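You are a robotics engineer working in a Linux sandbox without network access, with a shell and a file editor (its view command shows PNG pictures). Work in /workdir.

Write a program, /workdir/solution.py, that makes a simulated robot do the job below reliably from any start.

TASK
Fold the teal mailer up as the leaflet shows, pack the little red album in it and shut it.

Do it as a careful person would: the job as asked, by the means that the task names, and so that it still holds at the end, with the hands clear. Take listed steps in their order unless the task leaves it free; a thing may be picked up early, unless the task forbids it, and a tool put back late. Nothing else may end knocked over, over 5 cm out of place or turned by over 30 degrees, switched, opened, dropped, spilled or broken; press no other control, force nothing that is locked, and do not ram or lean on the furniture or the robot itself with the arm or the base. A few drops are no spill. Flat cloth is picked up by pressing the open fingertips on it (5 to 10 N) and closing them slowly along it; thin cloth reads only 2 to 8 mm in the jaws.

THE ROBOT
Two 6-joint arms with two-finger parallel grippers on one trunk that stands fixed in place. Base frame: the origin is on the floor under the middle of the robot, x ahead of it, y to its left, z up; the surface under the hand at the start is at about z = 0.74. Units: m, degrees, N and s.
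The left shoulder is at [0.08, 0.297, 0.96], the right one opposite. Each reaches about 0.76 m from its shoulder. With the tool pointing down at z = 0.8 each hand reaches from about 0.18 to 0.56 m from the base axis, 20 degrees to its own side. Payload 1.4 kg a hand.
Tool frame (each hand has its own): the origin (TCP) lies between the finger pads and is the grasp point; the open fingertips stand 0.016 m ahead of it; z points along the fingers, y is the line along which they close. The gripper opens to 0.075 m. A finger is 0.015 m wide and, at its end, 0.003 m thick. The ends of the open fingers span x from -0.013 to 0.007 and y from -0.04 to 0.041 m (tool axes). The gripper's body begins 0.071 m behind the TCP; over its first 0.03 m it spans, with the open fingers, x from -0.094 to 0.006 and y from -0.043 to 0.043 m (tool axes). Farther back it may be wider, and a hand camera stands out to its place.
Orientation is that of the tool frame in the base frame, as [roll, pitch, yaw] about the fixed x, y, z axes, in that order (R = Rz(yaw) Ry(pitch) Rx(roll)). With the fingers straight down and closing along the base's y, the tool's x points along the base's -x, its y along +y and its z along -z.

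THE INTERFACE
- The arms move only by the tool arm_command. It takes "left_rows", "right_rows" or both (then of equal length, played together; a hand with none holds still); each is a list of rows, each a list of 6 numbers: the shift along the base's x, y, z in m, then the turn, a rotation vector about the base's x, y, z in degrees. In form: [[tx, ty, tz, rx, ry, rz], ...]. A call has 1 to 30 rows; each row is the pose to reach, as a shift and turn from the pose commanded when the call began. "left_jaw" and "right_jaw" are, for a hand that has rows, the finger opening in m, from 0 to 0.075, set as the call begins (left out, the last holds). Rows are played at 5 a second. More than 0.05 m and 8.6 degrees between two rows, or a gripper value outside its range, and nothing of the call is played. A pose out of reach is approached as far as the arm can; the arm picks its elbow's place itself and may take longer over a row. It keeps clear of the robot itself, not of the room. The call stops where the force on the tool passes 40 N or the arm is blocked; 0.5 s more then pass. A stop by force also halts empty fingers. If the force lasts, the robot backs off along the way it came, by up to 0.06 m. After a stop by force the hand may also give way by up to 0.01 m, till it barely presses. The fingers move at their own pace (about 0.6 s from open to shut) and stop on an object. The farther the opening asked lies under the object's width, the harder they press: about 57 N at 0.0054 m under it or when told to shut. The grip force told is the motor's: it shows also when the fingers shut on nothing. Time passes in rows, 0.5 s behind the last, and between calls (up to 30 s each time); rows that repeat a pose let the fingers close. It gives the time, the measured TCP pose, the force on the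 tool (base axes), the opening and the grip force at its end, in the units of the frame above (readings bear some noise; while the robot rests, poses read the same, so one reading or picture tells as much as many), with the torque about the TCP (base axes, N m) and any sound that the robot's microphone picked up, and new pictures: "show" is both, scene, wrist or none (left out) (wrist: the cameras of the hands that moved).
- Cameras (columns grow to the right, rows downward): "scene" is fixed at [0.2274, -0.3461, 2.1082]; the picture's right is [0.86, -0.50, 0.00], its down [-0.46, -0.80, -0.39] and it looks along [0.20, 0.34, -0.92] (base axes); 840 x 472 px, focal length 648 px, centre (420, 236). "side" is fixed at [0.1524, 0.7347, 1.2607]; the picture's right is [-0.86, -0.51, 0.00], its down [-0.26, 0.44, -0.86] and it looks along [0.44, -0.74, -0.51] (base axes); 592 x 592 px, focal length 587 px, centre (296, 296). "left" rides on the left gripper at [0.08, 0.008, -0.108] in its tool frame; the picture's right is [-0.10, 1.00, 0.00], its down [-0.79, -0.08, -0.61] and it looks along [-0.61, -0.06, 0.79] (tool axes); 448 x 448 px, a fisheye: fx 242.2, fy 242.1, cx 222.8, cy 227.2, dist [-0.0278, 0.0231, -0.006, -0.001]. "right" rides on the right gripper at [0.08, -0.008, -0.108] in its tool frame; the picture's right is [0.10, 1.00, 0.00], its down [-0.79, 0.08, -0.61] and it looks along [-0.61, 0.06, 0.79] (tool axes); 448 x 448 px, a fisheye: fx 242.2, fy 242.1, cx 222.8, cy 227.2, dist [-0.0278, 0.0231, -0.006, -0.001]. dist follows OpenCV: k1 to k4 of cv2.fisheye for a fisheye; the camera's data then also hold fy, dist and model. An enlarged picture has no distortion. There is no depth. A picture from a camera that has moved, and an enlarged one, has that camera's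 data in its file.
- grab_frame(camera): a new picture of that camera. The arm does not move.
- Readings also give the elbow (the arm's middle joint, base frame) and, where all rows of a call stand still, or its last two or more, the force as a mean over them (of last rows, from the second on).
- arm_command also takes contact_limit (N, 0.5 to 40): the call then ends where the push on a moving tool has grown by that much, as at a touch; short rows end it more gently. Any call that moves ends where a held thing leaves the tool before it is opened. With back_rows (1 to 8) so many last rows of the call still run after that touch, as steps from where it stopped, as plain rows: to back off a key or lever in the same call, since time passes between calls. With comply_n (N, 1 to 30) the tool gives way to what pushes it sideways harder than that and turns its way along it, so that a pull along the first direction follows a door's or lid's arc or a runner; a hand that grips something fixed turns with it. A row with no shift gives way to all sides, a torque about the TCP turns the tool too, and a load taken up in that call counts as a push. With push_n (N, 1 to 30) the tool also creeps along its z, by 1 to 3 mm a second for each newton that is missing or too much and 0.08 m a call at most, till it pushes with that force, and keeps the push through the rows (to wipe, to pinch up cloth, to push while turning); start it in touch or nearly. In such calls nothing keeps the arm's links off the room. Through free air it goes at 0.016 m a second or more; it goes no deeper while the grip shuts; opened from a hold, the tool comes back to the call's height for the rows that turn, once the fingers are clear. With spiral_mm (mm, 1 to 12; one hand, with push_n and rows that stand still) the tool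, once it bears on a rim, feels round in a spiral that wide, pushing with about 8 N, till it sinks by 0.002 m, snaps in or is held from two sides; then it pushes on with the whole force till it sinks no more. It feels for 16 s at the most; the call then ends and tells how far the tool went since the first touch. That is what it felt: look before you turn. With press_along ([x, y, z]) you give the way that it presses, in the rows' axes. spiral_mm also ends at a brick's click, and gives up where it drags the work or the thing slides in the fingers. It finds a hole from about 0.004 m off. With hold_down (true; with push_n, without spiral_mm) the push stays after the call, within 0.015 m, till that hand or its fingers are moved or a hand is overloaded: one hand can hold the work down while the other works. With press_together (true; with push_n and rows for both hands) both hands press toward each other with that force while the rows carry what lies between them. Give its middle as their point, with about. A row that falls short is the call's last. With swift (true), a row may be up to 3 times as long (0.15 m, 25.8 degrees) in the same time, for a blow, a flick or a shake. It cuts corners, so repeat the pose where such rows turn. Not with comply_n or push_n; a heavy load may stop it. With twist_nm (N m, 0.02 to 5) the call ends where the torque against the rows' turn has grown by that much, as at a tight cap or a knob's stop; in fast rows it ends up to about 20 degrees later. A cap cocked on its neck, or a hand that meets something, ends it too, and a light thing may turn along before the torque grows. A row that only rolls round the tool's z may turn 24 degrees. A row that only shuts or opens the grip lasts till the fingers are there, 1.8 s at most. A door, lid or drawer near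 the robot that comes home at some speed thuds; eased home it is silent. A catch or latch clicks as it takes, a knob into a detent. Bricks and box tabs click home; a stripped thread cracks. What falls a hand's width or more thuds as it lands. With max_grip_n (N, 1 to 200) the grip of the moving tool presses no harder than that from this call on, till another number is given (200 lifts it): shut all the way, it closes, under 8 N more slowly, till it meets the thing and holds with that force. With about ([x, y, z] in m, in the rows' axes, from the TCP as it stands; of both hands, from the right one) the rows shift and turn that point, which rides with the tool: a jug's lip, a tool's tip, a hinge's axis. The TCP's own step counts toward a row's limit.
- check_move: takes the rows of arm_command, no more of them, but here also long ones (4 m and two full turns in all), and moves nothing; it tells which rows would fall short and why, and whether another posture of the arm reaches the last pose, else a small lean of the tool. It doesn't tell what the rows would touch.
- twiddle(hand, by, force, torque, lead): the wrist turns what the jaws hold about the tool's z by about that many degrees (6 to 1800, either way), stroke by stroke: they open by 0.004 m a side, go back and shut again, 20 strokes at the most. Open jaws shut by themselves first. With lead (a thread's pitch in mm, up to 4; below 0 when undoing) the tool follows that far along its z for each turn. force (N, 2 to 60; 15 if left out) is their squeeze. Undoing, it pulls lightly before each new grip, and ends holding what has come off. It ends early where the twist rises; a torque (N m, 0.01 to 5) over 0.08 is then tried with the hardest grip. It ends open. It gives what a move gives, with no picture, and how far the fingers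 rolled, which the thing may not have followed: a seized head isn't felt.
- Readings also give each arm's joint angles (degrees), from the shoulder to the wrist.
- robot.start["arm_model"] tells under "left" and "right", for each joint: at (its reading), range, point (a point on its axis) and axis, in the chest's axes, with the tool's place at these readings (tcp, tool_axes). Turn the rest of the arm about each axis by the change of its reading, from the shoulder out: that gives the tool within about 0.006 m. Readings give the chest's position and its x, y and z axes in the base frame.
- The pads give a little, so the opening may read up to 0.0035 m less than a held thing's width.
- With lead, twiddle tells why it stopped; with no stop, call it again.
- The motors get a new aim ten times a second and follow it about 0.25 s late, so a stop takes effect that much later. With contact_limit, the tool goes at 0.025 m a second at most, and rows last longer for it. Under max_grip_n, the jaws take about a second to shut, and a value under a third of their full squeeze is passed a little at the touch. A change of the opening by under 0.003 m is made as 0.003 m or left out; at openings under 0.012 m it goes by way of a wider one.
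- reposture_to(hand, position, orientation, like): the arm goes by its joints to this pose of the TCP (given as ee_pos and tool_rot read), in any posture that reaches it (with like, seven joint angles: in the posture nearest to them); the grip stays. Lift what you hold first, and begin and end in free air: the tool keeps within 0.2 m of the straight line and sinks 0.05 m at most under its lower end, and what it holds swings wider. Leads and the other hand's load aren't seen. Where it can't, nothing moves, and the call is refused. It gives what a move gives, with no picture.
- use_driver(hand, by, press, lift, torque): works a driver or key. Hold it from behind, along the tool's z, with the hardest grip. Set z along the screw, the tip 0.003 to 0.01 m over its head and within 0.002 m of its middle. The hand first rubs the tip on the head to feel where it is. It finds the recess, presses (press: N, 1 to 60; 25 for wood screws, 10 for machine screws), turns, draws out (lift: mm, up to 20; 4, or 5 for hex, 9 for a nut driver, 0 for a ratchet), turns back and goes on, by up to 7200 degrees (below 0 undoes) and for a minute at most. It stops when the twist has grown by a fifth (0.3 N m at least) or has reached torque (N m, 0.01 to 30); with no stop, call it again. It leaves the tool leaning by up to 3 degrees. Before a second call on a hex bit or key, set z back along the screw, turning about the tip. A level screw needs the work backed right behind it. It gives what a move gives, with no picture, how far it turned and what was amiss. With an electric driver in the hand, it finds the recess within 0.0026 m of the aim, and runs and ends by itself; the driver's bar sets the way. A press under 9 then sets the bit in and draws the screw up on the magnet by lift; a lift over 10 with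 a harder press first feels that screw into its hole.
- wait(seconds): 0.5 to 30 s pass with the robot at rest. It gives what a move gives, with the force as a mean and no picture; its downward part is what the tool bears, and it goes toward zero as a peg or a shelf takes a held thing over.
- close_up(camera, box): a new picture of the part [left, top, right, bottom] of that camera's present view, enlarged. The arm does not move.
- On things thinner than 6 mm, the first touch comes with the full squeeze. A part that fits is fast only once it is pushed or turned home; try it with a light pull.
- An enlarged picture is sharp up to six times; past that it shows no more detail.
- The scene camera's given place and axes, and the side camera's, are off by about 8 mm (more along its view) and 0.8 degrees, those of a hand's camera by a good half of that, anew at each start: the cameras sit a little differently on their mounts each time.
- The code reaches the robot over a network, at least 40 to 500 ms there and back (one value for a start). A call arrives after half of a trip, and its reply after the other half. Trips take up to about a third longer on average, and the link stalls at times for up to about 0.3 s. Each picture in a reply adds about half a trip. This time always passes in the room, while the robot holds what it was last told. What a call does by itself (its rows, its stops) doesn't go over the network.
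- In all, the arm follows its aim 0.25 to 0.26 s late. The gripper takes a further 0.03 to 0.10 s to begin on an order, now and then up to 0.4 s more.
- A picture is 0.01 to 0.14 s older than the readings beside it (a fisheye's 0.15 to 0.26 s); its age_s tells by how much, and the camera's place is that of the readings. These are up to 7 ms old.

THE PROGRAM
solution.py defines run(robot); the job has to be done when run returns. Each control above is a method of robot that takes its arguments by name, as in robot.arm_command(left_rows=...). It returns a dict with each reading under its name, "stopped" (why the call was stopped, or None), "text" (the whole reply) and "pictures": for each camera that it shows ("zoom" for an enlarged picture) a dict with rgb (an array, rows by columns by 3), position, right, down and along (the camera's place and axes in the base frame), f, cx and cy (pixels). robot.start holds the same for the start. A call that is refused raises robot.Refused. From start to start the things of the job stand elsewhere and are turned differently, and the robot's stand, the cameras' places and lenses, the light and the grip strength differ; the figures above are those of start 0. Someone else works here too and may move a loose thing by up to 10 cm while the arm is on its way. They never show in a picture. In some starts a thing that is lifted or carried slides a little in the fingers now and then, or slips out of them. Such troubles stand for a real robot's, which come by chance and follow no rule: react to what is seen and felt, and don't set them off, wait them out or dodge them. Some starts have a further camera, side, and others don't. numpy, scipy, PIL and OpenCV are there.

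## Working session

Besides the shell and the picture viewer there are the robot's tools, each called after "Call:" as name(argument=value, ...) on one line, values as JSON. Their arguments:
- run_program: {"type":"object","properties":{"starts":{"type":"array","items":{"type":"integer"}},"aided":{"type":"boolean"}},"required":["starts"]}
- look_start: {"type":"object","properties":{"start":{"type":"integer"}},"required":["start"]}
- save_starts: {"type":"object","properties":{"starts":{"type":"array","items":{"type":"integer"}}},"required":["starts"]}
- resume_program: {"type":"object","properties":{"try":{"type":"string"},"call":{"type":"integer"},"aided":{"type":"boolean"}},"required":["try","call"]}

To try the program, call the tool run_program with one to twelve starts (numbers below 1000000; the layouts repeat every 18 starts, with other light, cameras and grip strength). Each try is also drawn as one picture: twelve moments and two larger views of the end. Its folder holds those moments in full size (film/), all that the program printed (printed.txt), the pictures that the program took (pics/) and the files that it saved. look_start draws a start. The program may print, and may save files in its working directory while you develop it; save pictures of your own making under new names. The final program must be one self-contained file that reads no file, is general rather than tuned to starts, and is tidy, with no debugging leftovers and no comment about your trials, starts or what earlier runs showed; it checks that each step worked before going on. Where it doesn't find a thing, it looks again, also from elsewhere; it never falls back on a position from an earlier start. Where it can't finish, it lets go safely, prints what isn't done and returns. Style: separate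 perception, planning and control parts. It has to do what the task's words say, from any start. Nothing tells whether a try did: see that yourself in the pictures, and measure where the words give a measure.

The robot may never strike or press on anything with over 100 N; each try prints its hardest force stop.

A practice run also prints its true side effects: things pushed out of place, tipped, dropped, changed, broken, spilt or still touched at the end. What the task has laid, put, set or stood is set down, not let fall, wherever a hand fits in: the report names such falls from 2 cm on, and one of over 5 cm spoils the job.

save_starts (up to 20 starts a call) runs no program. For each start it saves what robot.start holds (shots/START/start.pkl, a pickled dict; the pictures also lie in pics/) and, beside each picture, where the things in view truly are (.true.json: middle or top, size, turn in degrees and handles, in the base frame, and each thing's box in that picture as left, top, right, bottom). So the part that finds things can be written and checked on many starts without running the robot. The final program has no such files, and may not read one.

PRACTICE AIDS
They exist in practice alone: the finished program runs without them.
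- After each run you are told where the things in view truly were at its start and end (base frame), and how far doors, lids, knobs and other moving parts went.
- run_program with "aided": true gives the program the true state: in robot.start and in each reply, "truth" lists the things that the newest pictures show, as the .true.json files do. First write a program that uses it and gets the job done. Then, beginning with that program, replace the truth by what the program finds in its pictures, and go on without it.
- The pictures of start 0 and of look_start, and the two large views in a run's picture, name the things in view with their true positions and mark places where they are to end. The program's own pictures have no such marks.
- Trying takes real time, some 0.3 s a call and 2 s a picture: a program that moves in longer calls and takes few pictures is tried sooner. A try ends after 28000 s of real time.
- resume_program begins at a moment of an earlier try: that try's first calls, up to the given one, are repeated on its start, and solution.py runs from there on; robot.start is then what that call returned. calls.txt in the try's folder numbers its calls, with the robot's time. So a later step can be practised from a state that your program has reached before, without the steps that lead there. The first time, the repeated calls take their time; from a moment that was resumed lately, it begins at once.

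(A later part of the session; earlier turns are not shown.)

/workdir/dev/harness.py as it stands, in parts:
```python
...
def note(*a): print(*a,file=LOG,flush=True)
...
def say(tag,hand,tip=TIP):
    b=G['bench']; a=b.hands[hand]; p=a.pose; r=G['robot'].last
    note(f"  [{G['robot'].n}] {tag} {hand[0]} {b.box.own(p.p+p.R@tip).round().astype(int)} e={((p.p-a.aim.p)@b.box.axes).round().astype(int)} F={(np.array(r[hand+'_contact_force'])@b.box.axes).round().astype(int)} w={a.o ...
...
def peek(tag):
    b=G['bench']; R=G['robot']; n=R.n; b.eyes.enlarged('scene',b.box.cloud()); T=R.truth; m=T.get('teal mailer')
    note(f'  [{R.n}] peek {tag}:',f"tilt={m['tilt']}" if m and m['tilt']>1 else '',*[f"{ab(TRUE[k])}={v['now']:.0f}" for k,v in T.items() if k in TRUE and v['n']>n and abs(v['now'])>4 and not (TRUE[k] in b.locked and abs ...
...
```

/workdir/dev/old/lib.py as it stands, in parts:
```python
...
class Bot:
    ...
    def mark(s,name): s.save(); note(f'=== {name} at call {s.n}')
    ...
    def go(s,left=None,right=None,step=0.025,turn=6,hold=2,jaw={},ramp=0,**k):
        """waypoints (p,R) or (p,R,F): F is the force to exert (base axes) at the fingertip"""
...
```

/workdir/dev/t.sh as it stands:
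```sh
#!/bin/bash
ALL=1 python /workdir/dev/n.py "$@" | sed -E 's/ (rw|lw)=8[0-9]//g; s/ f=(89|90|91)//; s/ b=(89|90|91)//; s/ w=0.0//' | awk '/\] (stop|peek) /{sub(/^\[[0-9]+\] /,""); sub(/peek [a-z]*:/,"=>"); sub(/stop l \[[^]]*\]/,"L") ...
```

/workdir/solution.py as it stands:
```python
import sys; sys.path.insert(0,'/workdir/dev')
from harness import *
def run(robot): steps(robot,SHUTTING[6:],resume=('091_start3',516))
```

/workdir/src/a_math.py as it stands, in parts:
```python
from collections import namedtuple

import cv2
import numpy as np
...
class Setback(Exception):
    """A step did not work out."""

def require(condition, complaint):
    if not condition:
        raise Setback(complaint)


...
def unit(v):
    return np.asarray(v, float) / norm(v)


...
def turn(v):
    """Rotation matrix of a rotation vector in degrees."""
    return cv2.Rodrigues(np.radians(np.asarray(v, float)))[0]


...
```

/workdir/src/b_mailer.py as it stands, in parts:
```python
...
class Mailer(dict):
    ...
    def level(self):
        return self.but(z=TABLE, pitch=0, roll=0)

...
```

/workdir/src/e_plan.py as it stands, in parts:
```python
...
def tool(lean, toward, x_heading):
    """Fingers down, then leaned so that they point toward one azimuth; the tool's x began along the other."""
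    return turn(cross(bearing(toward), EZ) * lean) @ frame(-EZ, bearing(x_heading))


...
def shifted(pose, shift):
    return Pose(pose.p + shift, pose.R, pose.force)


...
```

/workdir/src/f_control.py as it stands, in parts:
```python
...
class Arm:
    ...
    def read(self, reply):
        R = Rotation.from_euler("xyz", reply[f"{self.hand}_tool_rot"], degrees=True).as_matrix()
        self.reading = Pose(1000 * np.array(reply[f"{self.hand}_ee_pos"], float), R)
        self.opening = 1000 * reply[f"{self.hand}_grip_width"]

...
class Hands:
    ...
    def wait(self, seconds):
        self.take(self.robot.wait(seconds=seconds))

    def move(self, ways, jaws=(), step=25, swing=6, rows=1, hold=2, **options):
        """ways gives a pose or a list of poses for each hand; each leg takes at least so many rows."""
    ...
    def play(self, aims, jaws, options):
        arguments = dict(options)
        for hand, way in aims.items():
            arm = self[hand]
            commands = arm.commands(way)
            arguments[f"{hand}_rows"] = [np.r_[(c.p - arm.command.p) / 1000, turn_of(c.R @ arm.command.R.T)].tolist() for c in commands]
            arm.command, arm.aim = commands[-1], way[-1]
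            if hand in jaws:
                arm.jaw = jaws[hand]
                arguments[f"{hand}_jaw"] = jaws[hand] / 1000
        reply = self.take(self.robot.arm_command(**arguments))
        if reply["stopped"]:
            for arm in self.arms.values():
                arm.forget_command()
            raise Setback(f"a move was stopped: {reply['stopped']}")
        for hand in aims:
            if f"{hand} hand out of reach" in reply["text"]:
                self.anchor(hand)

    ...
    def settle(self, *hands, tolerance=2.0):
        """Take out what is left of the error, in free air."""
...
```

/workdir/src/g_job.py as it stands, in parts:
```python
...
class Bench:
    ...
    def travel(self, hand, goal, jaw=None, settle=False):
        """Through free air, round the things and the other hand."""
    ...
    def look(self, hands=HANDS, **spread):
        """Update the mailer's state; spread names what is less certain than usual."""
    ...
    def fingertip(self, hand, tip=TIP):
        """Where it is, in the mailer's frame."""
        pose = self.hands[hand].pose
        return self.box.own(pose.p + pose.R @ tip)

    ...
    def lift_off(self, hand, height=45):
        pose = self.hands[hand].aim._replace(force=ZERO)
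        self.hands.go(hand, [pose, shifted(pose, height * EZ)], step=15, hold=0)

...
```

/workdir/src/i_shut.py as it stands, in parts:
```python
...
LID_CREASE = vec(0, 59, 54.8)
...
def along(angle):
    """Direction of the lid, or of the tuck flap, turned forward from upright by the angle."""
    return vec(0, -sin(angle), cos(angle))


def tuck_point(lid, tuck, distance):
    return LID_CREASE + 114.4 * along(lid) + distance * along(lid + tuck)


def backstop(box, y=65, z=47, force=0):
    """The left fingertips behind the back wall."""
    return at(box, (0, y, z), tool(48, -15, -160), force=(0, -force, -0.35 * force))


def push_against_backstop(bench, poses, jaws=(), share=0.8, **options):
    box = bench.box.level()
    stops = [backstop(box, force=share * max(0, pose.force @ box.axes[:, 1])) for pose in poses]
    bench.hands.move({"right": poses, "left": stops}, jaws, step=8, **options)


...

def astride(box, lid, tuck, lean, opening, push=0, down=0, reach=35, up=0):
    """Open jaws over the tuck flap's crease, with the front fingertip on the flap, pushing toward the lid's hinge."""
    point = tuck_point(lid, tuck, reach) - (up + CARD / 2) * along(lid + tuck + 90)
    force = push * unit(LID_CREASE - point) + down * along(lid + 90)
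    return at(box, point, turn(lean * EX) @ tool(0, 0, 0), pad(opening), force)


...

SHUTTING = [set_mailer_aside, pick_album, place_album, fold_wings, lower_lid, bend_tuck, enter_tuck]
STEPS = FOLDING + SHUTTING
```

```bash
cd /workdir; python - <<'E'
p='src/i_shut.py'; s=open(p).read()
old=s[s.index("def astride("):s.index("SHUTTING = [set")]
new='''def overfold_tuck(bench):
    """Push the tuck flap's edge round with a finger pad, then squeeze the fold between the jaws."""
    hands, box = bench.hands, bench.box.level()

    def on_edge(lid, tuck, lean, opening, push=0, off=0):
        point = tuck_point(lid, tuck, 46.3)
        return at(box, point - off * EY, turn(lean * EX) @ tool(0, 0, 0), pad(opening) - 9 * EZ, push * unit(LID_CREASE - point))

    bench.travel("right", shifted(on_edge(box["lid"], box["tuck"], 15, 75, off=12), 25 * EZ), jaw=75, settle=True)
    box = bench.look().level()
    hands.go("left", backstop(box), step=10)
    lid, tuck = box["lid"], box["tuck"]
    hands.go("right", on_edge(lid, tuck, 15, 75, off=10), step=10)
    hands.settle("right")
    for stage in ((lid, tuck, 15, 75, 1.5), (57, 72, 18, 75, 4), (54, 100, 24, 75, 5.3), (54, 118, 26, 62, 5.3), (54, 135, 30, 46, 4), (54, 143, 34, 35, 3)):
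        pose, opening = on_edge(*stage), stage[3]
        push_against_backstop(bench, [pose], {"right": opening})
        note('   want', np.round(stage[:2])); say('astride', 'right', pad(opening)); say('stop', 'left'); peek('astride')
        if stage[1] > 110:
            bench.box = box.but(lid=stage[0], tuck=stage[1]); bench.look(lid=5, tuck=10)
    mark('squeezed')
    push_against_backstop(bench, [on_edge(54, 110, 26, 62, 2)], {"right": 62})
    push_against_backstop(bench, [on_edge(54, 80, 20, 70), on_edge(54, 80, 20, 70, off=12), shifted(on_edge(54, 80, 20, 70, off=12), 25 * EZ)], {"right": 70})
    bench.box = box.but(lid=55, tuck=83)
    bench.look(x=8, y=8, yaw=6, lid=8, tuck=12)


'''
s=s.replace(old,new).replace("bend_tuck, enter_tuck]","bend_tuck, overfold_tuck]").replace("jaws=(), share=0.8","jaws=(), share=0.7"); open(p,'w').write(s)
E
python dev/dry.py 3 1 | grep -v "r:t"
```

```text
=== overfold_tuck done at call 553
calls 553 4s
```

Call:
resume_program(try="091_start3", call=516, aided=true)

```text
start 3: the program ran to its end; ended at 811 s after 39 calls; force stops 0; side effects: none; picture: runs/093_start3/film.png
truly, at the start (base frame, m): teal mailer middle [0.402, 0.168, 0.741], turned -118.0 degrees; little red album middle [0.428, -0.156, 0.751], turned 89.0 degrees; teal mailer inside top [0.405, 0.166, 0.743], turned -118.0 degrees; teal mailer front wall middle [0.327, 0.208, 0.741], turned to 0.0 degrees (shut 90.0, open 0.0); teal mailer right inner wall middle [0.316, 0.01, 0.741], turned to 0.0 degrees (shut 90.0, open 0.0); teal mailer left front ear middle [0.383, 0.31, 0.741], turned to -0.0 degrees (shut 90.0, open 0.0); teal mailer right wall top middle [0.33, 0.036, 0.741], turned to 0.0 degrees (shut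 90.0, open 0.0); teal mailer left outer wall middle [0.459, 0.273, 0.741], turned to -0.0 degrees (shut 90.0, open 0.0); teal mailer right outer wall middle [0.344, 0.062, 0.741], turned to -0.0 degrees (shut 90.0, open 0.0); teal mailer left wall top middle [0.473, 0.3, 0.741], turned to 0.0 degrees (shut 90.0, open 0.0); teal mailer right front ear middle [0.272, 0.106, 0.741], turned to -0.0 degrees (shut 90.0, open 0.0); teal mailer back wall middle [0.477, 0.127, 0.741], turned to -0.0 degrees (shut 90.0, open 0.0); teal mailer left inner wall middle [0.487, 0.325, 0.741], turned to 0.0 degrees (shut 90.0, open 0.0); teal mailer right back ear middle [0.42, 0.026, 0.741], turned to 0.0 degrees (shut 90.0, open 0.0); teal mailer left back ear middle [0.531, 0.23, 0.741], turned to 0.0 degrees (shut 90.0, open 0.0); teal mailer right lid wing middle [0.504, -0.003, 0.741], turned to 0.0 degrees (shut 90.0, open 0.0)
truly, at the end (base frame, m): teal mailer middle [0.386, -0.014, 0.741], turned -58.0 degrees; little red album middle [0.4, -0.026, 0.754], turned -149.0 degrees; teal mailer tuck flap middle [0.365, -0.027, 0.884], turned to 74.7 degrees (shut 90.0, open 0.0); teal mailer back wall middle [0.436, 0.017, 0.768], turned to 90.3 degrees (shut 90.0, open 0.0); teal mailer lid middle [0.41, 0.001, 0.843], turned to 32.4 degrees (shut 90.0, open 0.0); teal mailer right lid wing middle [0.441, -0.08, 0.834], turned to 80.9 degrees (shut 90.0, open 0.0); teal mailer left lid wing middle [0.35, 0.064, 0.834], turned to 81.4 degrees (shut 90.0, open 0.0); teal mailer left wall top middle [0.338, 0.062, 0.795], turned to 87.1 degrees (shut 90.0, open 0.0); teal mailer left inner wall middle [0.34, 0.059, 0.769], turned to 92.1 degrees (shut 90.0, open 0.0); teal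 mailer front wall middle [0.337, -0.045, 0.768], turned to 90.6 degrees (shut 90.0, open 0.0); teal mailer left outer wall middle [0.336, 0.065, 0.768], turned to 89.4 degrees (shut 90.0, open 0.0); teal mailer right wall top middle [0.435, -0.09, 0.795], turned to 88.7 degrees (shut 90.0, open 0.0); teal mailer right inner wall middle [0.433, -0.087, 0.769], turned to 90.5 degrees (shut 90.0, open 0.0); teal mailer right front ear middle [0.407, -0.108, 0.766], turned to 89.5 degrees (shut 90.0, open 0.0); teal mailer right outer wall middle [0.436, -0.093, 0.768], turned to 89.4 degrees (shut 90.0, open 0.0); mailer leaflet middle [0.856, 0.155, 0.873], turned -92.0 degrees
truly, parts that move: teal mailer front wall turns from 90 (shut) to 0 (open) degrees: 0 at the start, 0 to 90.7 on the way, 90.6 at the end; teal mailer right inner wall turns from 90 (shut) to 0 (open) degrees: 0 at the start, 0 to 90.5 on the way, 90.5 at the end; teal mailer left front ear turns from 90 (shut) to 0 (open) degrees: -0 at the start, -0 to -0 on the way, -0 at the end; teal mailer right wall top turns from 90 (shut) to 0 (open) degrees: 0 at the start, 0 to 88.7 on the way, 88.7 at the end; teal mailer left outer wall turns from 90 (shut) to 0 (open) degrees: -0 at the start, -0 to 89.5 on the way, 89.4 at the end; teal mailer right outer wall turns from 90 (shut) to 0 (open) degrees: -0 at the start, -0 to 89.5 on the way, 89.4 at the end; teal mailer left wall top turns from 90 (shut) to 0 (open) degrees: 0 at the start, 0 to 87.1 on the way, 87.1 at the end; teal mailer right front ear turns from 90 (shut) to 0 (open) degrees: -0 at the start, -0 to 89.5 on the way, 89.5 at the end
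```

```bash
cd /workdir; dev/t.sh
```

```text
## start3
[523] [406 -4] -57 n473 | dxy=[4 0] t=47 l=60(+3)
want [58. 48.]
[526] astride r [1 -84 91] e=[1 -3 -2] F=[0 -4 0] w=74.7 | L e=[-2 -1 -2] F=[1 3 -1] | => t=49 l=60
want [57 72]
[528] astride r [1 -70 80] e=[1 0 0] F=[0 -3 1] w=74.9 | L e=[-2 -1 -2] F=[2 4 -1] | => t=76 l=58
want [54 100]
[530] astride r [1 -46 74] e=[0 3 2] F=[0 -3 2] w=74.9 | L e=[-2 0 -2] F=[1 5 -1] | => tilt=3 t=106 l=56
want [54 118]
[532] astride r [0 -28 74] e=[0 7 7] F=[-1 -3 2] w=62.1 | L e=[-2 0 -2] F=[2 5 -1] | => tilt=3 t=126 l=53
[537] [407 -3] -57 n399 | dxy=[6 3] tilt=3 t=126(+3) l=53(-4)(+4)
want [54 135]
[538] astride r [0 -20 72] e=[0 4 5] F=[-1 0 -1] w=46.3 | L e=[-1 -3 -2] F=[2 5 -1] | => tilt=4 t=128 l=50
[543] [405 -4] -57 z2 p-2 n393 | dxy=[3 0] tilt=4 t=128(+10) l=49(+4)
want [54 143]
[544] astride r [0 -6 82] e=[0 9 14] F=[-1 0 0] w=33.7 | L e=[-2 -1 -3] F=[2 4 0] | => t=138 l=35
[549] [405 -5] -57 n327 | dxy=[4 1] t=138(+6) l=35(+6)(+3)(+3)
=== squeezed 549
[555] [383 -21] -58 n577 | dxy=[4 0] t=75 l=32(+5)(+7)
=== overfold_tuck 555
```

```bash
cd /workdir; python - <<'E'
p='src/i_shut.py'; s=open(p).read()
old=s[s.index("    for stage in ((lid, tuck, 15, 75, 1.5)"):s.index("SHUTTING = [set")]
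new='''    for stage in ((lid, tuck, 15, 75, 1.5), (57, 72, 18, 75, 3.5), (55, 100, 24, 75, 4.3), (55, 118, 26, 60, 3.5), (55, 130, 30, 46, 1), (55, 146, 38, 31, 0),
                  (55, 128, 30, 48, 0.5), (55, 100, 24, 66, 1), (55, 82, 20, 75, 0)):
        pose, opening = on_edge(*stage), stage[3]
        push_against_backstop(bench, [pose], {"right": opening})
        note('   want', np.round(stage[:2])); say('astride', 'right', pad(opening)); say('stop', 'left'); peek('astride')
    hands.go("right", [on_edge(55, 80, 20, 75, off=8), shifted(on_edge(55, 80, 20, 75, off=8), 30 * EZ)], step=12)
    bench.box = box.but(lid=55, tuck=83)
    bench.look(x=8, y=8, yaw=6, lid=8, tuck=12)


def enter_tuck(bench):
    """With one fingertip on the tuck flap and one on the lid, guide the flap in behind the front wall."""
    hands, box = bench.hands, bench.box.level()

    def astride(lid, tuck, reach, opening, push=0, down=0, off=0):
        inward = along(lid + tuck + 90)
        point = tuck_point(lid, tuck, reach) - (off + CARD / 2) * inward
        return at(box, point, turn(26 * EX) @ tool(0, 0, 0), pad(opening), push * inward + down * along(lid + 90))

    lid, tuck = box["lid"], box["tuck"]
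    hands.go("right", astride(lid, tuck, 33, 56, off=14), 56, step=12)
    hands.settle("right")
    box = bench.look().level()
    hands.go("left", backstop(box), step=10)
    for stage in ((lid, tuck, 33, 46, 0), (58, 95, 33, 46, 2.5), (58, 110, 32, 46, 4), (61, 113, 30, 35, 4, 0.5), (67, 112, 28, 35, 4, 1), (73, 106, 27, 35, 3.5, 1.5)):
        pose, opening = astride(*stage), stage[3]
        push_against_backstop(bench, [pose], {"right": opening})
        note('   want', np.round(stage[:2])); say('astride', 'right', pad(opening)); say('stop', 'left'); peek('astride')
    push_against_backstop(bench, [astride(73, 98, 27, 55, off=14)], {"right": 55}, rows=2)
    peek('open')
    hands.go("right", shifted(hands["right"].aim, 30 * EZ), step=12)
    bench.box = box.but(lid=71, tuck=97)
    bench.look(x=8, y=8, yaw=6, lid=6, tuck=12)


def press_lid(bench):
    hands, box = bench.hands, bench.box.level()

    def on_lid(lid, push=0, off=0):
        inward = along(lid + 90)
        return at(box, LID_CREASE + 95 * along(lid) - (off + CARD / 2) * inward, turn(10 * EX) @ tool(0, 0, 0), force=push * inward)

    hands.go("left", backstop(box, 95, 70), step=15, hold=0)
    hands.go("right", on_lid(box["lid"], off=20), 0)
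    hands.go("right", [on_lid(box["lid"]), on_lid(80, 3), on_lid(90, 5), on_lid(90, 9)], step=8, hold=10)
    say('press', 'right'); peek('press')
    bench.lift_off("right", 60)
    bench.box = box.but(lid=90, tuck=90)
    hands.wait(20)
    bench.look(x=8, y=8, yaw=4, lid=6)


'''
s=s.replace(old,new).replace("bend_tuck, overfold_tuck]","bend_tuck, overfold_tuck, enter_tuck, press_lid]"); open(p,'w').write(s)
E
python dev/dry.py 3 1 | grep -v "r:t"
```

```text
=== press_lid done at call 581
calls 581 5s
```

Call:
resume_program(try="091_start3", call=516, aided=true)

```text
start 3: the program ran to its end; ended at 805 s after 22 calls; force stops 0; side effects: swap box lid is still touched; swap box flap is still touched; picture: runs/094_start3/film.png
truly, at the start (base frame, m): teal mailer middle [0.402, 0.168, 0.741], turned -118.0 degrees; little red album middle [0.428, -0.156, 0.751], turned 89.0 degrees; teal mailer inside top [0.405, 0.166, 0.743], turned -118.0 degrees; teal mailer front wall middle [0.327, 0.208, 0.741], turned to 0.0 degrees (shut 90.0, open 0.0); teal mailer right inner wall middle [0.316, 0.01, 0.741], turned to 0.0 degrees (shut 90.0, open 0.0); teal mailer left front ear middle [0.383, 0.31, 0.741], turned to -0.0 degrees (shut 90.0, open 0.0); teal mailer right wall top middle [0.33, 0.036, 0.741], turned to 0.0 degrees (shut 90.0, open 0.0); teal mailer left outer wall middle [0.459, 0.273, 0.741], turned to -0.0 degrees (shut 90.0, open 0.0); teal mailer right outer wall middle [0.344, 0.062, 0.741], turned to -0.0 degrees (shut 90.0, open 0.0); teal mailer left wall top middle [0.473, 0.3, 0.741], turned to 0.0 degrees (shut 90.0, open 0.0); teal mailer right front ear middle [0.272, 0.106, 0.741], turned to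 -0.0 degrees (shut 90.0, open 0.0); teal mailer back wall middle [0.477, 0.127, 0.741], turned to -0.0 degrees (shut 90.0, open 0.0); teal mailer left inner wall middle [0.487, 0.325, 0.741], turned to 0.0 degrees (shut 90.0, open 0.0); teal mailer right back ear middle [0.42, 0.026, 0.741], turned to 0.0 degrees (shut 90.0, open 0.0); teal mailer left back ear middle [0.531, 0.23, 0.741], turned to 0.0 degrees (shut 90.0, open 0.0); teal mailer right lid wing middle [0.504, -0.003, 0.741], turned to 0.0 degrees (shut 90.0, open 0.0)
truly, at the end (base frame, m): teal mailer middle [0.408, 0.0, 0.742], turned -57.0 degrees; little red album middle [0.422, -0.012, 0.754], turned -149.0 degrees; teal mailer inside top [0.411, 0.002, 0.743], turned -57.0 degrees; teal mailer tuck flap middle [0.392, -0.01, 0.851], turned to 146.5 degrees (shut 90.0, open 0.0); teal mailer lid middle [0.422, 0.009, 0.834], turned to 45.6 degrees (shut 90.0, open 0.0); teal mailer back wall middle [0.457, 0.032, 0.768], turned to 90.5 degrees (shut 90.0, open 0.0); teal mailer right lid wing middle [0.455, -0.068, 0.822], turned to 86.7 degrees (shut 90.0, open 0.0); teal mailer left lid wing middle [0.365, 0.071, 0.822], turned to 86.8 degrees (shut 90.0, open 0.0); teal mailer front wall middle [0.359, -0.032, 0.768], turned to 90.6 degrees (shut 90.0, open 0.0); teal mailer right wall top middle [0.457, -0.076, 0.795], turned to 88.7 degrees (shut 90.0, open 0.0); teal mailer left wall top middle [0.359, 0.076, 0.795], turned to 87.1 degrees (shut 90.0, open 0.0); teal mailer left inner wall middle [0.361, 0.073, 0.769], turned to 92.1 degrees (shut 90.0, open 0.0); teal mailer left outer wall middle [0.357, 0.079, 0.768], turned to 89.5 degrees (shut 90.0, open 0.0); teal mailer right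 inner wall middle [0.455, -0.073, 0.769], turned to 90.5 degrees (shut 90.0, open 0.0); teal mailer right outer wall middle [0.459, -0.079, 0.768], turned to 89.4 degrees (shut 90.0, open 0.0); mailer leaflet middle [0.856, 0.155, 0.873], turned -92.0 degrees
truly, parts that move: teal mailer front wall turns from 90 (shut) to 0 (open) degrees: 0 at the start, 0 to 90.7 on the way, 90.6 at the end; teal mailer right inner wall turns from 90 (shut) to 0 (open) degrees: 0 at the start, 0 to 90.5 on the way, 90.5 at the end; teal mailer left front ear turns from 90 (shut) to 0 (open) degrees: -0 at the start, -0 to -0 on the way, -0 at the end; teal mailer right wall top turns from 90 (shut) to 0 (open) degrees: 0 at the start, 0 to 88.7 on the way, 88.7 at the end; teal mailer left outer wall turns from 90 (shut) to 0 (open) degrees: -0 at the start, -0 to 89.5 on the way, 89.5 at the end; teal mailer right outer wall turns from 90 (shut) to 0 (open) degrees: -0 at the start, -0 to 89.5 on the way, 89.4 at the end; teal mailer left wall top turns from 90 (shut) to 0 (open) degrees: 0 at the start, 0 to 87.1 on the way, 87.1 at the end; teal mailer right front ear turns from 90 (shut) to 0 (open) degrees: -0 at the start, -0 to -0 on the way, -0 at the end
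```

```bash
cd /workdir; dev/t.sh
```

```text
## start3
[523] [406 -4] -57 n469 | dxy=[4 0] t=47 l=60(+3)
want [59. 48.]
[528] astride r [1 -85 90] e=[1 -4 -3] F=[0 -4 0] w=74.7 | L e=[-2 -1 -2] F=[1 2 -2] | => t=48 l=60
want [57 72]
[530] astride r [1 -71 79] e=[1 -1 -1] F=[-1 -2 1] w=74.9 | L e=[-2 0 -2] F=[2 3 -1] | => tilt=2 t=73 l=59
want [55 100]
[532] astride r [1 -51 71] e=[1 -1 1] F=[0 -2 2] w=74.9 | L e=[-2 0 -2] F=[2 6 0] | => tilt=3 t=100 l=58
want [55 118]
[534] astride r [2 -39 68] e=[1 -3 2] F=[0 -3 1] w=60.1 | L e=[-2 1 -2] F=[2 4 -1] | => tilt=3 t=110 l=55
want [55 130]
[536] astride r [1 -24 71] e=[1 1 5] F=[0 1 0] w=45.7 | L e=[-1 1 -2] F=[0 1 -1] | => t=127 l=49
! 538 ['stopped in row 3 (right hand): the held thing left the tool; the commanded pose is now the measured one']
SETBACK overfold_tuck a move was stopped: stopped in row 3 (right hand): the held thing left the tool; the commanded pose is now the measured one at call 538
```

```bash
cd /workdir; grep -n "class Setback" -A3 src/a_math.py; head -12 src/a_math.py; python - <<'E'
p='src/a_math.py'; s=open(p).read()
i=s.index("def require")
s=s[:i]+'''class Slip(Setback):
    """What the jaws pressed on has left them."""


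'''+s[i:]
s=s.replace("from collections import namedtuple\n","from collections import namedtuple\nfrom contextlib import suppress\n")
open(p,'w').write(s)
p='src/f_control.py'; s=open(p).read()
s=s.replace("""raise Setback(f"a move was stopped: {reply['stopped']}")""","""raise (Slip if "held thing" in reply["stopped"] else Setback)(f"a move was stopped: {reply['stopped']}")""")
open(p,'w').write(s)
p='src/i_shut.py'; s=open(p).read()
s=s.replace("""    bench.hands.move({"right": poses, "left": stops}, jaws, step=8, **options)""","""    with suppress(Slip):
        bench.hands.move({"right": poses, "left": stops}, jaws, step=8, **options)""")
open(p,'w').write(s)
E
```

```text
14:class Setback(Exception):
15-    """A step did not work out."""
16-
17-
from collections import namedtuple

import cv2
import numpy as np
from scipy.optimize import least_squares
from scipy.spatial import cKDTree
from scipy.spatial.transform import Rotation

EX, EY, EZ = np.eye(3)
ZERO = np.zeros(3)
TABLE = 740.0
```

Call:
resume_program(try="091_start3", call=516, aided=true)

```text
start 3: the program ran to its end; ended at 863 s after 70 calls; force stops 0; side effects: none; picture: runs/095_start3/film.png
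truly, at the start (base frame, m): teal mailer middle [0.402, 0.168, 0.741], turned -118.0 degrees; little red album middle [0.428, -0.156, 0.751], turned 89.0 degrees; teal mailer inside top [0.405, 0.166, 0.743], turned -118.0 degrees; teal mailer front wall middle [0.327, 0.208, 0.741], turned to 0.0 degrees (shut 90.0, open 0.0); teal mailer right inner wall middle [0.316, 0.01, 0.741], turned to 0.0 degrees (shut 90.0, open 0.0); teal mailer left front ear middle [0.383, 0.31, 0.741], turned to -0.0 degrees (shut 90.0, open 0.0); teal mailer right wall top middle [0.33, 0.036, 0.741], turned to 0.0 degrees (shut 90.0, open 0.0); teal mailer left outer wall middle [0.459, 0.273, 0.741], turned to -0.0 degrees (shut 90.0, open 0.0); teal mailer right outer wall middle [0.344, 0.062, 0.741], turned to -0.0 degrees (shut 90.0, open 0.0); teal mailer left wall top middle [0.473, 0.3, 0.741], turned to 0.0 degrees (shut 90.0, open 0.0); teal mailer right front ear middle [0.272, 0.106, 0.741], turned to -0.0 degrees (shut 90.0, open 0.0); teal mailer back wall middle [0.477, 0.127, 0.741], turned to -0.0 degrees (shut 90.0, open 0.0); teal mailer left inner wall middle [0.487, 0.325, 0.741], turned to 0.0 degrees (shut 90.0, open 0.0); teal mailer right back ear middle [0.42, 0.026, 0.741], turned to 0.0 degrees (shut 90.0, open 0.0); teal mailer left back ear middle [0.531, 0.23, 0.741], turned to 0.0 degrees (shut 90.0, open 0.0); teal mailer right lid wing middle [0.504, -0.003, 0.741], turned to 0.0 degrees (shut 90.0, open 0.0)
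truly, at the end (base frame, m): teal mailer middle [0.407, 0.002, 0.741], turned -58.0 degrees; teal mailer tuck flap middle [0.35, -0.034, 0.818], turned to 59.5 degrees (shut 90.0, open 0.0); teal mailer back wall middle [0.457, 0.033, 0.768], turned to 91.4 degrees (shut 90.0, open 0.0); teal mailer lid middle [0.41, 0.004, 0.814], turned to 69.2 degrees (shut 90.0, open 0.0); teal mailer front wall middle [0.358, -0.029, 0.768], turned to 91.2 degrees (shut 90.0, open 0.0); teal mailer left back ear middle [0.387, 0.096, 0.766], turned to 89.5 degrees (shut 90.0, open 0.0); teal mailer right lid wing middle [0.447, -0.071, 0.796], turned to 88.1 degrees (shut 90.0, open 0.0); teal mailer left lid wing middle [0.36, 0.07, 0.796], turned to 88.1 degrees (shut 90.0, open 0.0); teal mailer right wall top middle [0.455, -0.075, 0.795], turned to 88.7 degrees (shut 90.0, open 0.0); teal mailer left wall top middle [0.36, 0.079, 0.795], turned to 87.1 degrees (shut 90.0, open 0.0); teal mailer left inner wall middle [0.362, 0.075, 0.769], turned to 92.1 degrees (shut 90.0, open 0.0); teal mailer left outer wall middle [0.358, 0.081, 0.768], turned to 89.5 degrees (shut 90.0, open 0.0); teal mailer right inner wall middle [0.453, -0.072, 0.769], turned to 90.5 degrees (shut 90.0, open 0.0); teal mailer right outer wall middle [0.457, -0.078, 0.768], turned to 89.5 degrees (shut 90.0, open 0.0); mailer leaflet middle [0.856, 0.155, 0.873], turned -92.0 degrees
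truly, parts that move: teal mailer front wall turns from 90 (shut) to 0 (open) degrees: 0 at the start, 0 to 91.5 on the way, 91.2 at the end; teal mailer right inner wall turns from 90 (shut) to 0 (open) degrees: 0 at the start, 0 to 90.5 on the way, 90.5 at the end; teal mailer left front ear turns from 90 (shut) to 0 (open) degrees: -0 at the start, -0 to -0 on the way, -0 at the end; teal mailer right wall top turns from 90 (shut) to 0 (open) degrees: 0 at the start, 0 to 88.7 on the way, 88.7 at the end; teal mailer left outer wall turns from 90 (shut) to 0 (open) degrees: -0 at the start, -0 to 89.5 on the way, 89.5 at the end; teal mailer right outer wall turns from 90 (shut) to 0 (open) degrees: -0 at the start, -0 to 89.5 on the way, 89.5 at the end; teal mailer left wall top turns from 90 (shut) to 0 (open) degrees: 0 at the start, 0 to 87.1 on the way, 87.1 at the end; teal mailer right front ear turns from 90 (shut) to 0 (open) degrees: -0 at the start, -0 to 89.5 on the way, 89.5 at the end
```

```bash
cd /workdir; dev/t.sh | tail -n +11
```

```text
[535] astride r [2 -38 69] e=[2 -2 3] F=[-1 -4 1] w=60.1 | L e=[-1 1 -3] F=[2 5 -2] | => tilt=3 t=112 l=56
want [55 130]
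[537] astride r [2 -25 71] e=[2 0 5] F=[-1 3 0] w=45.0 | L e=[-1 1 -3] F=[1 0 -2] | => t=128 l=51
! 539 ['stopped in row 3 (right hand): the held thing left the tool; the commanded pose is now the measured one']
want [55 146]
[539] astride r [3 -14 76] e=[0 0 0] F=[0 1 0] w=31.0 | L e=[0 0 0] F=[1 1 -1] | => t=146 l=48
want [55 128]
[541] astride r [0 -20 70] e=[-1 7 5] F=[1 -3 2] w=48.4 | L e=[-1 4 -1] F=[0 1 -3] | => tilt=2 t=120 l=48
want [55 100]
[543] astride r [-2 -46 72] e=[-2 4 2] F=[0 0 -2] w=65.5 | L e=[-1 2 0] F=[0 0 -1] | => t=74 l=48
want [55 82]
[545] astride r [-2 -62 77] e=[-2 1 0] F=[0 -1 0] w=74.5 | L e=[-1 3 0] F=[0 0 -2] | => t=74 l=48
[551] [406 -3] -59 n516 | dxy=[2 0] t=74 l=48(+4)
=== overfold_tuck 551
[556] [407 -3] -59 n532 | dxy=[2 0] t=74 l=48(+3)
want [49. 74.]
[558] astride r [1 -59 110] e=[2 -3 -4] F=[0 0 1] w=45.5 | L e=[0 2 0] F=[-3 -1 1] | => t=74 l=48
want [58 95]
[560] astride r [-1 -51 88] e=[0 3 2] F=[1 -2 2] w=45.5 | L e=[0 -1 -1] F=[-2 -1 1] | => t=99 l=52
want [58 110]
[562] astride r [-2 -40 86] e=[-2 6 2] F=[0 -5 1] w=45.7 | L e=[-1 -2 -1] F=[-1 1 1] | => t=114 l=53
want [61 113]
[564] astride r [-3 -34 85] e=[-2 10 5] F=[0 -2 3] w=34.7 | L e=[-1 -2 -2] F=[-1 2 2] | => t=125 l=54
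want [67 112]
[566] astride r [-3 -35 81] e=[-3 12 9] F=[0 -2 3] w=34.9 | L e=[-1 -2 -2] F=[-1 0 1] | => t=126 l=56
want [73 106]
[568] astride r [-3 -36 73] e=[-2 15 12] F=[0 -3 5] w=35.1 | L e=[-1 -2 -2] F=[0 0 2] | => t=128 l=61 | => t=89 l=64
[576] [403 -5] -59 n547 | dxy=[3 0] t=77 l=64(+3)
=== enter_tuck 576
[579] press r [0 -40 56] e=[0 -4 -1] F=[0 -1 12] | => b=92 t=47 l=86 f=92
[586] [404 -6] -59 n367 | dxy=[3 -1] t=60(+30) l=69(+19)(+3)
=== press_lid 586
```

```bash
cd /workdir; python - <<'E'
p='src/i_shut.py'; s=open(p).read()
old=s[s.index("def enter_tuck"):s.index("def press_lid")]
new='''def enter_tuck(bench):
    """With one fingertip on the tuck flap and one on the lid, guide the flap in behind the front wall."""
    hands, box, lean = bench.hands, bench.box.level(), 26

    def on_flap(lid, tuck, opening, push=0, down=0, off=0, reach=33):
        inward = along(lid + tuck + 90)
        point = tuck_point(lid, tuck, reach) - (off + CARD / 2) * inward
        return at(box, point, turn(lean * EX) @ tool(0, 0, 0), pad(opening), push * inward + down * along(lid + 90))

    def on_both(lid, tuck, opening, *forces):
        return on_flap(lid, tuck, opening, *forces, reach=opening * sin(lean + 90 - lid) / sin(tuck) - 2)

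    lid, tuck = box["lid"], box["tuck"]
    hands.go("right", on_flap(lid, tuck, 56, off=14), 56, step=12)
    hands.settle("right")
    box = bench.look().level()
    hands.go("left", backstop(box), step=10)
    push_against_backstop(bench, [on_flap(lid, tuck, 46)], {"right": 46})
    push_against_backstop(bench, [on_flap(55, 95, 46, 2.3), on_flap(55, 112, 46, 3.2)])
    say('flap', 'right', pad(46)); say('stop', 'left'); peek('astride')
    correction = ZERO
    for lid, tuck in ((58, 115), (63, 115), (68, 114), (72, 112), (75, 110), (75, 110)):
        pose = on_both(lid, tuck, 38, 2.2, 1.8)
        push_against_backstop(bench, [shifted(pose, correction)], {"right": 38})
        error = (hands["right"].pose.p - pose.p) @ box.axes - (bench.fingertip("left")[1] - 64) * EY
        correction = np.clip(correction - 0.7 * box.axes @ error, -20, 20)
        note('   want', lid, tuck, error.round()); say('astride', 'right', pad(38)); say('stop', 'left'); peek('astride')
    back = bench.fingertip("right", pad(-38))
    push_against_backstop(bench, [at(box, back, turn(12 * EX) @ tool(0, 0, 0), pad(-58))], {"right": 58})
    say('open', 'right', pad(58)); peek('open')
    hands.go("right", shifted(hands["right"].aim, 30 * EZ), step=12)
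    bench.box = box.but(lid=72, tuck=97)
    bench.look(x=8, y=8, yaw=6, lid=6, tuck=12)


'''
s=s.replace(old,new); open(p,'w').write(s)
E
sed -i "s/SHUTTING\[6:\],resume=('091_start3',516)/SHUTTING[7:],resume=('095_start3',551)/" solution.py; python dev/dry.py 3 1 | grep -v "r:t"
```

```text
=== press_lid done at call 589
call 573: {'r:l': 1} push_against_backstop:138
calls 589 3s
```

Call:
resume_program(try="095_start3", call=551, aided=true)

```text
start 3: the program ran to its end; ended at 865 s after 38 calls; force stops 0; side effects: none; picture: runs/096_start3/film.png
truly, at the start (base frame, m): teal mailer middle [0.402, 0.168, 0.741], turned -118.0 degrees; little red album middle [0.428, -0.156, 0.751], turned 89.0 degrees; teal mailer inside top [0.405, 0.166, 0.743], turned -118.0 degrees; teal mailer front wall middle [0.327, 0.208, 0.741], turned to 0.0 degrees (shut 90.0, open 0.0); teal mailer right inner wall middle [0.316, 0.01, 0.741], turned to 0.0 degrees (shut 90.0, open 0.0); teal mailer left front ear middle [0.383, 0.31, 0.741], turned to -0.0 degrees (shut 90.0, open 0.0); teal mailer right wall top middle [0.33, 0.036, 0.741], turned to 0.0 degrees (shut 90.0, open 0.0); teal mailer left outer wall middle [0.459, 0.273, 0.741], turned to -0.0 degrees (shut 90.0, open 0.0); teal mailer right outer wall middle [0.344, 0.062, 0.741], turned to -0.0 degrees (shut 90.0, open 0.0); teal mailer left wall top middle [0.473, 0.3, 0.741], turned to 0.0 degrees (shut 90.0, open 0.0); teal mailer right front ear middle [0.272, 0.106, 0.741], turned to -0.0 degrees (shut 90.0, open 0.0); teal mailer back wall middle [0.477, 0.127, 0.741], turned to -0.0 degrees (shut 90.0, open 0.0); teal mailer left inner wall middle [0.487, 0.325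, 0.741], turned to 0.0 degrees (shut 90.0, open 0.0); teal mailer right back ear middle [0.42, 0.026, 0.741], turned to 0.0 degrees (shut 90.0, open 0.0); teal mailer left back ear middle [0.531, 0.23, 0.741], turned to 0.0 degrees (shut 90.0, open 0.0); teal mailer right lid wing middle [0.504, -0.003, 0.741], turned to 0.0 degrees (shut 90.0, open 0.0)
truly, at the end (base frame, m): teal mailer middle [0.411, 0.004, 0.741], turned -57.0 degrees; teal mailer back wall middle [0.46, 0.036, 0.768], turned to 90.9 degrees (shut 90.0, open 0.0); teal mailer lid middle [0.412, 0.005, 0.792], turned to 91.4 degrees (shut 90.0, open 0.0); teal mailer front wall middle [0.361, -0.028, 0.768], turned to 89.6 degrees (shut 90.0, open 0.0); teal mailer tuck flap middle [0.364, -0.026, 0.767], turned to 88.1 degrees (shut 90.0, open 0.0); teal mailer left back ear middle [0.39, 0.098, 0.766], turned to 89.5 degrees (shut 90.0, open 0.0); teal mailer right wall top middle [0.46, -0.072, 0.795], turned to 88.7 degrees (shut 90.0, open 0.0); teal mailer left wall top middle [0.362, 0.08, 0.795], turned to 87.1 degrees (shut 90.0, open 0.0); teal mailer left lid wing middle [0.366, 0.074, 0.773], turned to 88.8 degrees (shut 90.0, open 0.0); teal mailer left inner wall middle [0.364, 0.077, 0.769], turned to 92.1 degrees (shut 90.0, open 0.0); teal mailer right lid wing middle [0.455, -0.065, 0.773], turned to 88.8 degrees (shut 90.0, open 0.0); teal mailer left outer wall middle [0.36, 0.083, 0.768], turned to 89.5 degrees (shut 90.0, open 0.0); teal mailer right front ear middle [0.432, -0.09, 0.767], turned to 89.5 degrees (shut 90.0, open 0.0); teal mailer right inner wall middle [0.457, -0.068, 0.769], turned to 90.5 degrees (shut 90.0, open 0.0); teal mailer right outer wall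 middle [0.461, -0.074, 0.768], turned to 89.5 degrees (shut 90.0, open 0.0); mailer leaflet middle [0.856, 0.155, 0.873], turned -92.0 degrees
truly, parts that move: teal mailer front wall turns from 90 (shut) to 0 (open) degrees: 0 at the start, 0 to 90.7 on the way, 89.6 at the end; teal mailer right inner wall turns from 90 (shut) to 0 (open) degrees: 0 at the start, 0 to 90.5 on the way, 90.5 at the end; teal mailer left front ear turns from 90 (shut) to 0 (open) degrees: -0 at the start, -0 to -0 on the way, -0 at the end; teal mailer right wall top turns from 90 (shut) to 0 (open) degrees: 0 at the start, 0 to 88.7 on the way, 88.7 at the end; teal mailer left outer wall turns from 90 (shut) to 0 (open) degrees: -0 at the start, -0 to 89.5 on the way, 89.5 at the end; teal mailer right outer wall turns from 90 (shut) to 0 (open) degrees: -0 at the start, -0 to 89.5 on the way, 89.5 at the end; teal mailer left wall top turns from 90 (shut) to 0 (open) degrees: 0 at the start, 0 to 87.1 on the way, 87.1 at the end; teal mailer right front ear turns from 90 (shut) to 0 (open) degrees: -0 at the start, -0 to 89.5 on the way, 89.5 at the end
```

```bash
cd /workdir; dev/t.sh
```

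```text
## start3
[556] [407 -3] -58 n528 | dxy=[2 0] t=74 l=48(+3)
[559] flap r [-1 -40 90] e=[-1 3 1] F=[0 -4 2] w=45.7 | L e=[0 -1 -1] F=[-2 0 1] | => t=114 l=50
want 58 115 [-2. 2. 1.]
[561] astride r [-3 -41 83] e=[-2 2 1] F=[0 -1 2] w=38.0 | L e=[-1 0 -1] F=[-2 0 0] | => t=115 l=55
want 63 115 [-2. 1. 3.]
[563] astride r [-2 -43 78] e=[-3 3 3] F=[-1 -1 3] w=38.0 | L e=[0 0 -1] F=[0 -1 1] | => t=114 l=59
want 68 114 [-0. 0. -1.]
[565] astride r [0 -47 68] e=[-3 2 2] F=[-2 -2 5] w=38.0 | L e=[0 -1 -1] F=[-1 0 1] | => t=112 l=66
want 72 112 [1. 1. 0.]
[567] astride r [1 -48 64] e=[-1 3 2] F=[-1 -2 4] w=38.0 | L e=[0 -1 -1] F=[-2 0 0] | => t=110 l=70
want 75 110 [1. 1. 0.]
[569] astride r [1 -49 60] e=[-1 4 3] F=[0 -1 5] w=38.0 | L e=[0 -1 -1] F=[-1 0 2] | => t=109 l=73
want 75 110 [0. 1. -1.]
[571] astride r [0 -50 59] e=[-1 4 1] F=[0 2 0] w=38.0 | L e=[0 -1 -1] F=[-1 0 2] | => t=108 l=74
[573] open r [-2 -72 63] e=[-2 0 -1] F=[1 -2 0] w=58.1 | => t=101 l=73
[579] [409 -2] -58 n465 | dxy=[4 1] t=101(+3) l=73(-3)(-3)(+3)(+3)
=== enter_tuck 579
[582] press r [0 -42 49] e=[0 -6 -8] F=[1 0 10] | => t=88 l=91
[589] [407 -4] -58 n631 | dxy=[2 0] t=88 l=91(-3)
=== press_lid 589
```

```bash
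cd /workdir; sed -n '/^Fit = /,/^def find_album/p' src/d_see.py | head -150
```

```text
Fit = namedtuple("Fit", "box offsets information agreeing")


def fit_edges(views, box, spread, camera_spread=None, reaches=(12, 12, 8, 8, 5, 5, 3, 3), start=None):
    """Fit the entries of box named in spread to the card's edges; with camera_spread also each camera's offset."""
    names = list(spread)
    cameras = np.tile(np.repeat(camera_spread, 3), len(views)) if camera_spread else np.zeros(0)
    prior, sigma = np.r_[[box[n] for n in names], 0 * cameras], np.r_[list(spread.values()), cameras]
    x = np.r_[[(start or box)[n] for n in names], 0 * cameras]

    def unpack(x):
        return box.but(zip(names, x)), list(x[len(names):].reshape(-1, 6)) or [None] * len(views)

    def misfit(x, pairs):
        model, offsets = unpack(x)
        stacked = model.stacked()
        return np.concatenate([np.zeros(0)] + [
            np.sum((views[i].project(rim_points(stacked, m.lift, m.chosen), offsets[i]) - m.target) * m.normal, 1) / m.density
            for i, m in pairs])

    for reach in reaches:
        model, offsets = unpack(x)
        stacked = model.stacked()
        pairs = [(i, m) for i, view in enumerate(views) for match in (match_silhouette, match_cut_edges)
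                 if (m := match(view, stacked, offsets[i], reach))]
        error = misfit(x, pairs)
        J = np.array([misfit(x + 0.01 * e, pairs) - error for e in np.eye(len(x))]).T / 0.01
        step = np.zeros(len(x))
        for _ in range(4):
            weight = 0.3 / (1 + ((error + J @ step) / (reach / 3)) ** 2) / max(1, reach / 5) ** 2
            information = J.T @ (J * weight[:, None]) + np.diag(sigma ** -2.0)
            step = -np.linalg.solve(information, J.T @ (weight * error) + (x - prior) / sigma ** 2)
        x = x + step
    return Fit(*unpack(x), information, int((np.abs(error + J @ step) < 1.5).sum()))


def overlap(views, box):
    """Area in square millimetres of teal under the model's silhouette, less that of bare table."""
    points = rim_points(box.stacked())
    return sum(16 * float(view.evidence[painted(by_panel(view.project(points)), view.evidence.shape, 0.25) > 0].sum())
               / max(view.density(box.origin), 1.2) ** 2 for view in views)


def search(score, values, spread, rounds=(1.0, 0.5, 0.25)):
    """Improve the dict of values one entry at a time, with steps in proportion to its spread."""
    best = score(values)
    for scale in rounds:
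        for name, sigma in spread.items():
            centre = values
            for k in (-2, -1, 1, 2):
                trial = {**centre, name: centre[name] + k * scale * sigma}
                if (merit := score(trial)) > best:
                    best, values = merit, trial
    return values


def fit_mailer(views, box, spread):
    """Refine the expected state: roughly by areas where it is very uncertain, then by edges."""
    rough = {name: sigma for name, sigma in spread.items() if sigma >= (6 if name in POSE else 8)}
    start = search(lambda m: overlap(views, Mailer(m)) - 60 * sum(((m[n] - box[n]) / s) ** 2 for n, s in rough.items()),
                   box, rough, (1.0, 0.7, 0.5, 0.25))
    fits = [fit_edges(views, box, spread, start=guess) for guess in ([box, start] if rough else [box])]
    return max(fits, key=lambda fit: fit.agreeing + overlap(views, fit.box) / 30)


def top_view(view, image, height, step, outside=0):
    """The picture laid onto a level plane; rows run along x from 0, columns along y from -600."""
    grid = np.mgrid[0:1000:step, -600:600:step, height:height + 1][..., 0].transpose(1, 2, 0)
    return sample(image, view.project(grid), outside)


def find_flat_mailer(views, step=5):
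    """Best place of the flat blank on the table, and the share of it that is seen as teal."""
    seen = np.clip(sum(top_view(v, (v.tint > TEAL).astype("f4") - (v.tint < WOOD), TABLE + CARD, step) for v in views), -1, 1)
    found = []
    for yaw in range(-250, 110, 4):
        outline = rim_points(flat_mailer(0, 0, yaw).stacked())[:, 1::-1] / step + 60
        shape = painted(by_panel(outline), (121, 121)).astype("f4")
        _, best, _, (column, row) = cv2.minMaxLoc(cv2.filter2D(seen, -1, shape / shape.sum(), borderType=cv2.BORDER_CONSTANT))
        found.append((best, row * step, column * step - 600, yaw))
    share, x, y, yaw = max(found)
    return flat_mailer(x, y, yaw), share


def find_album(views, floor=TABLE):
```

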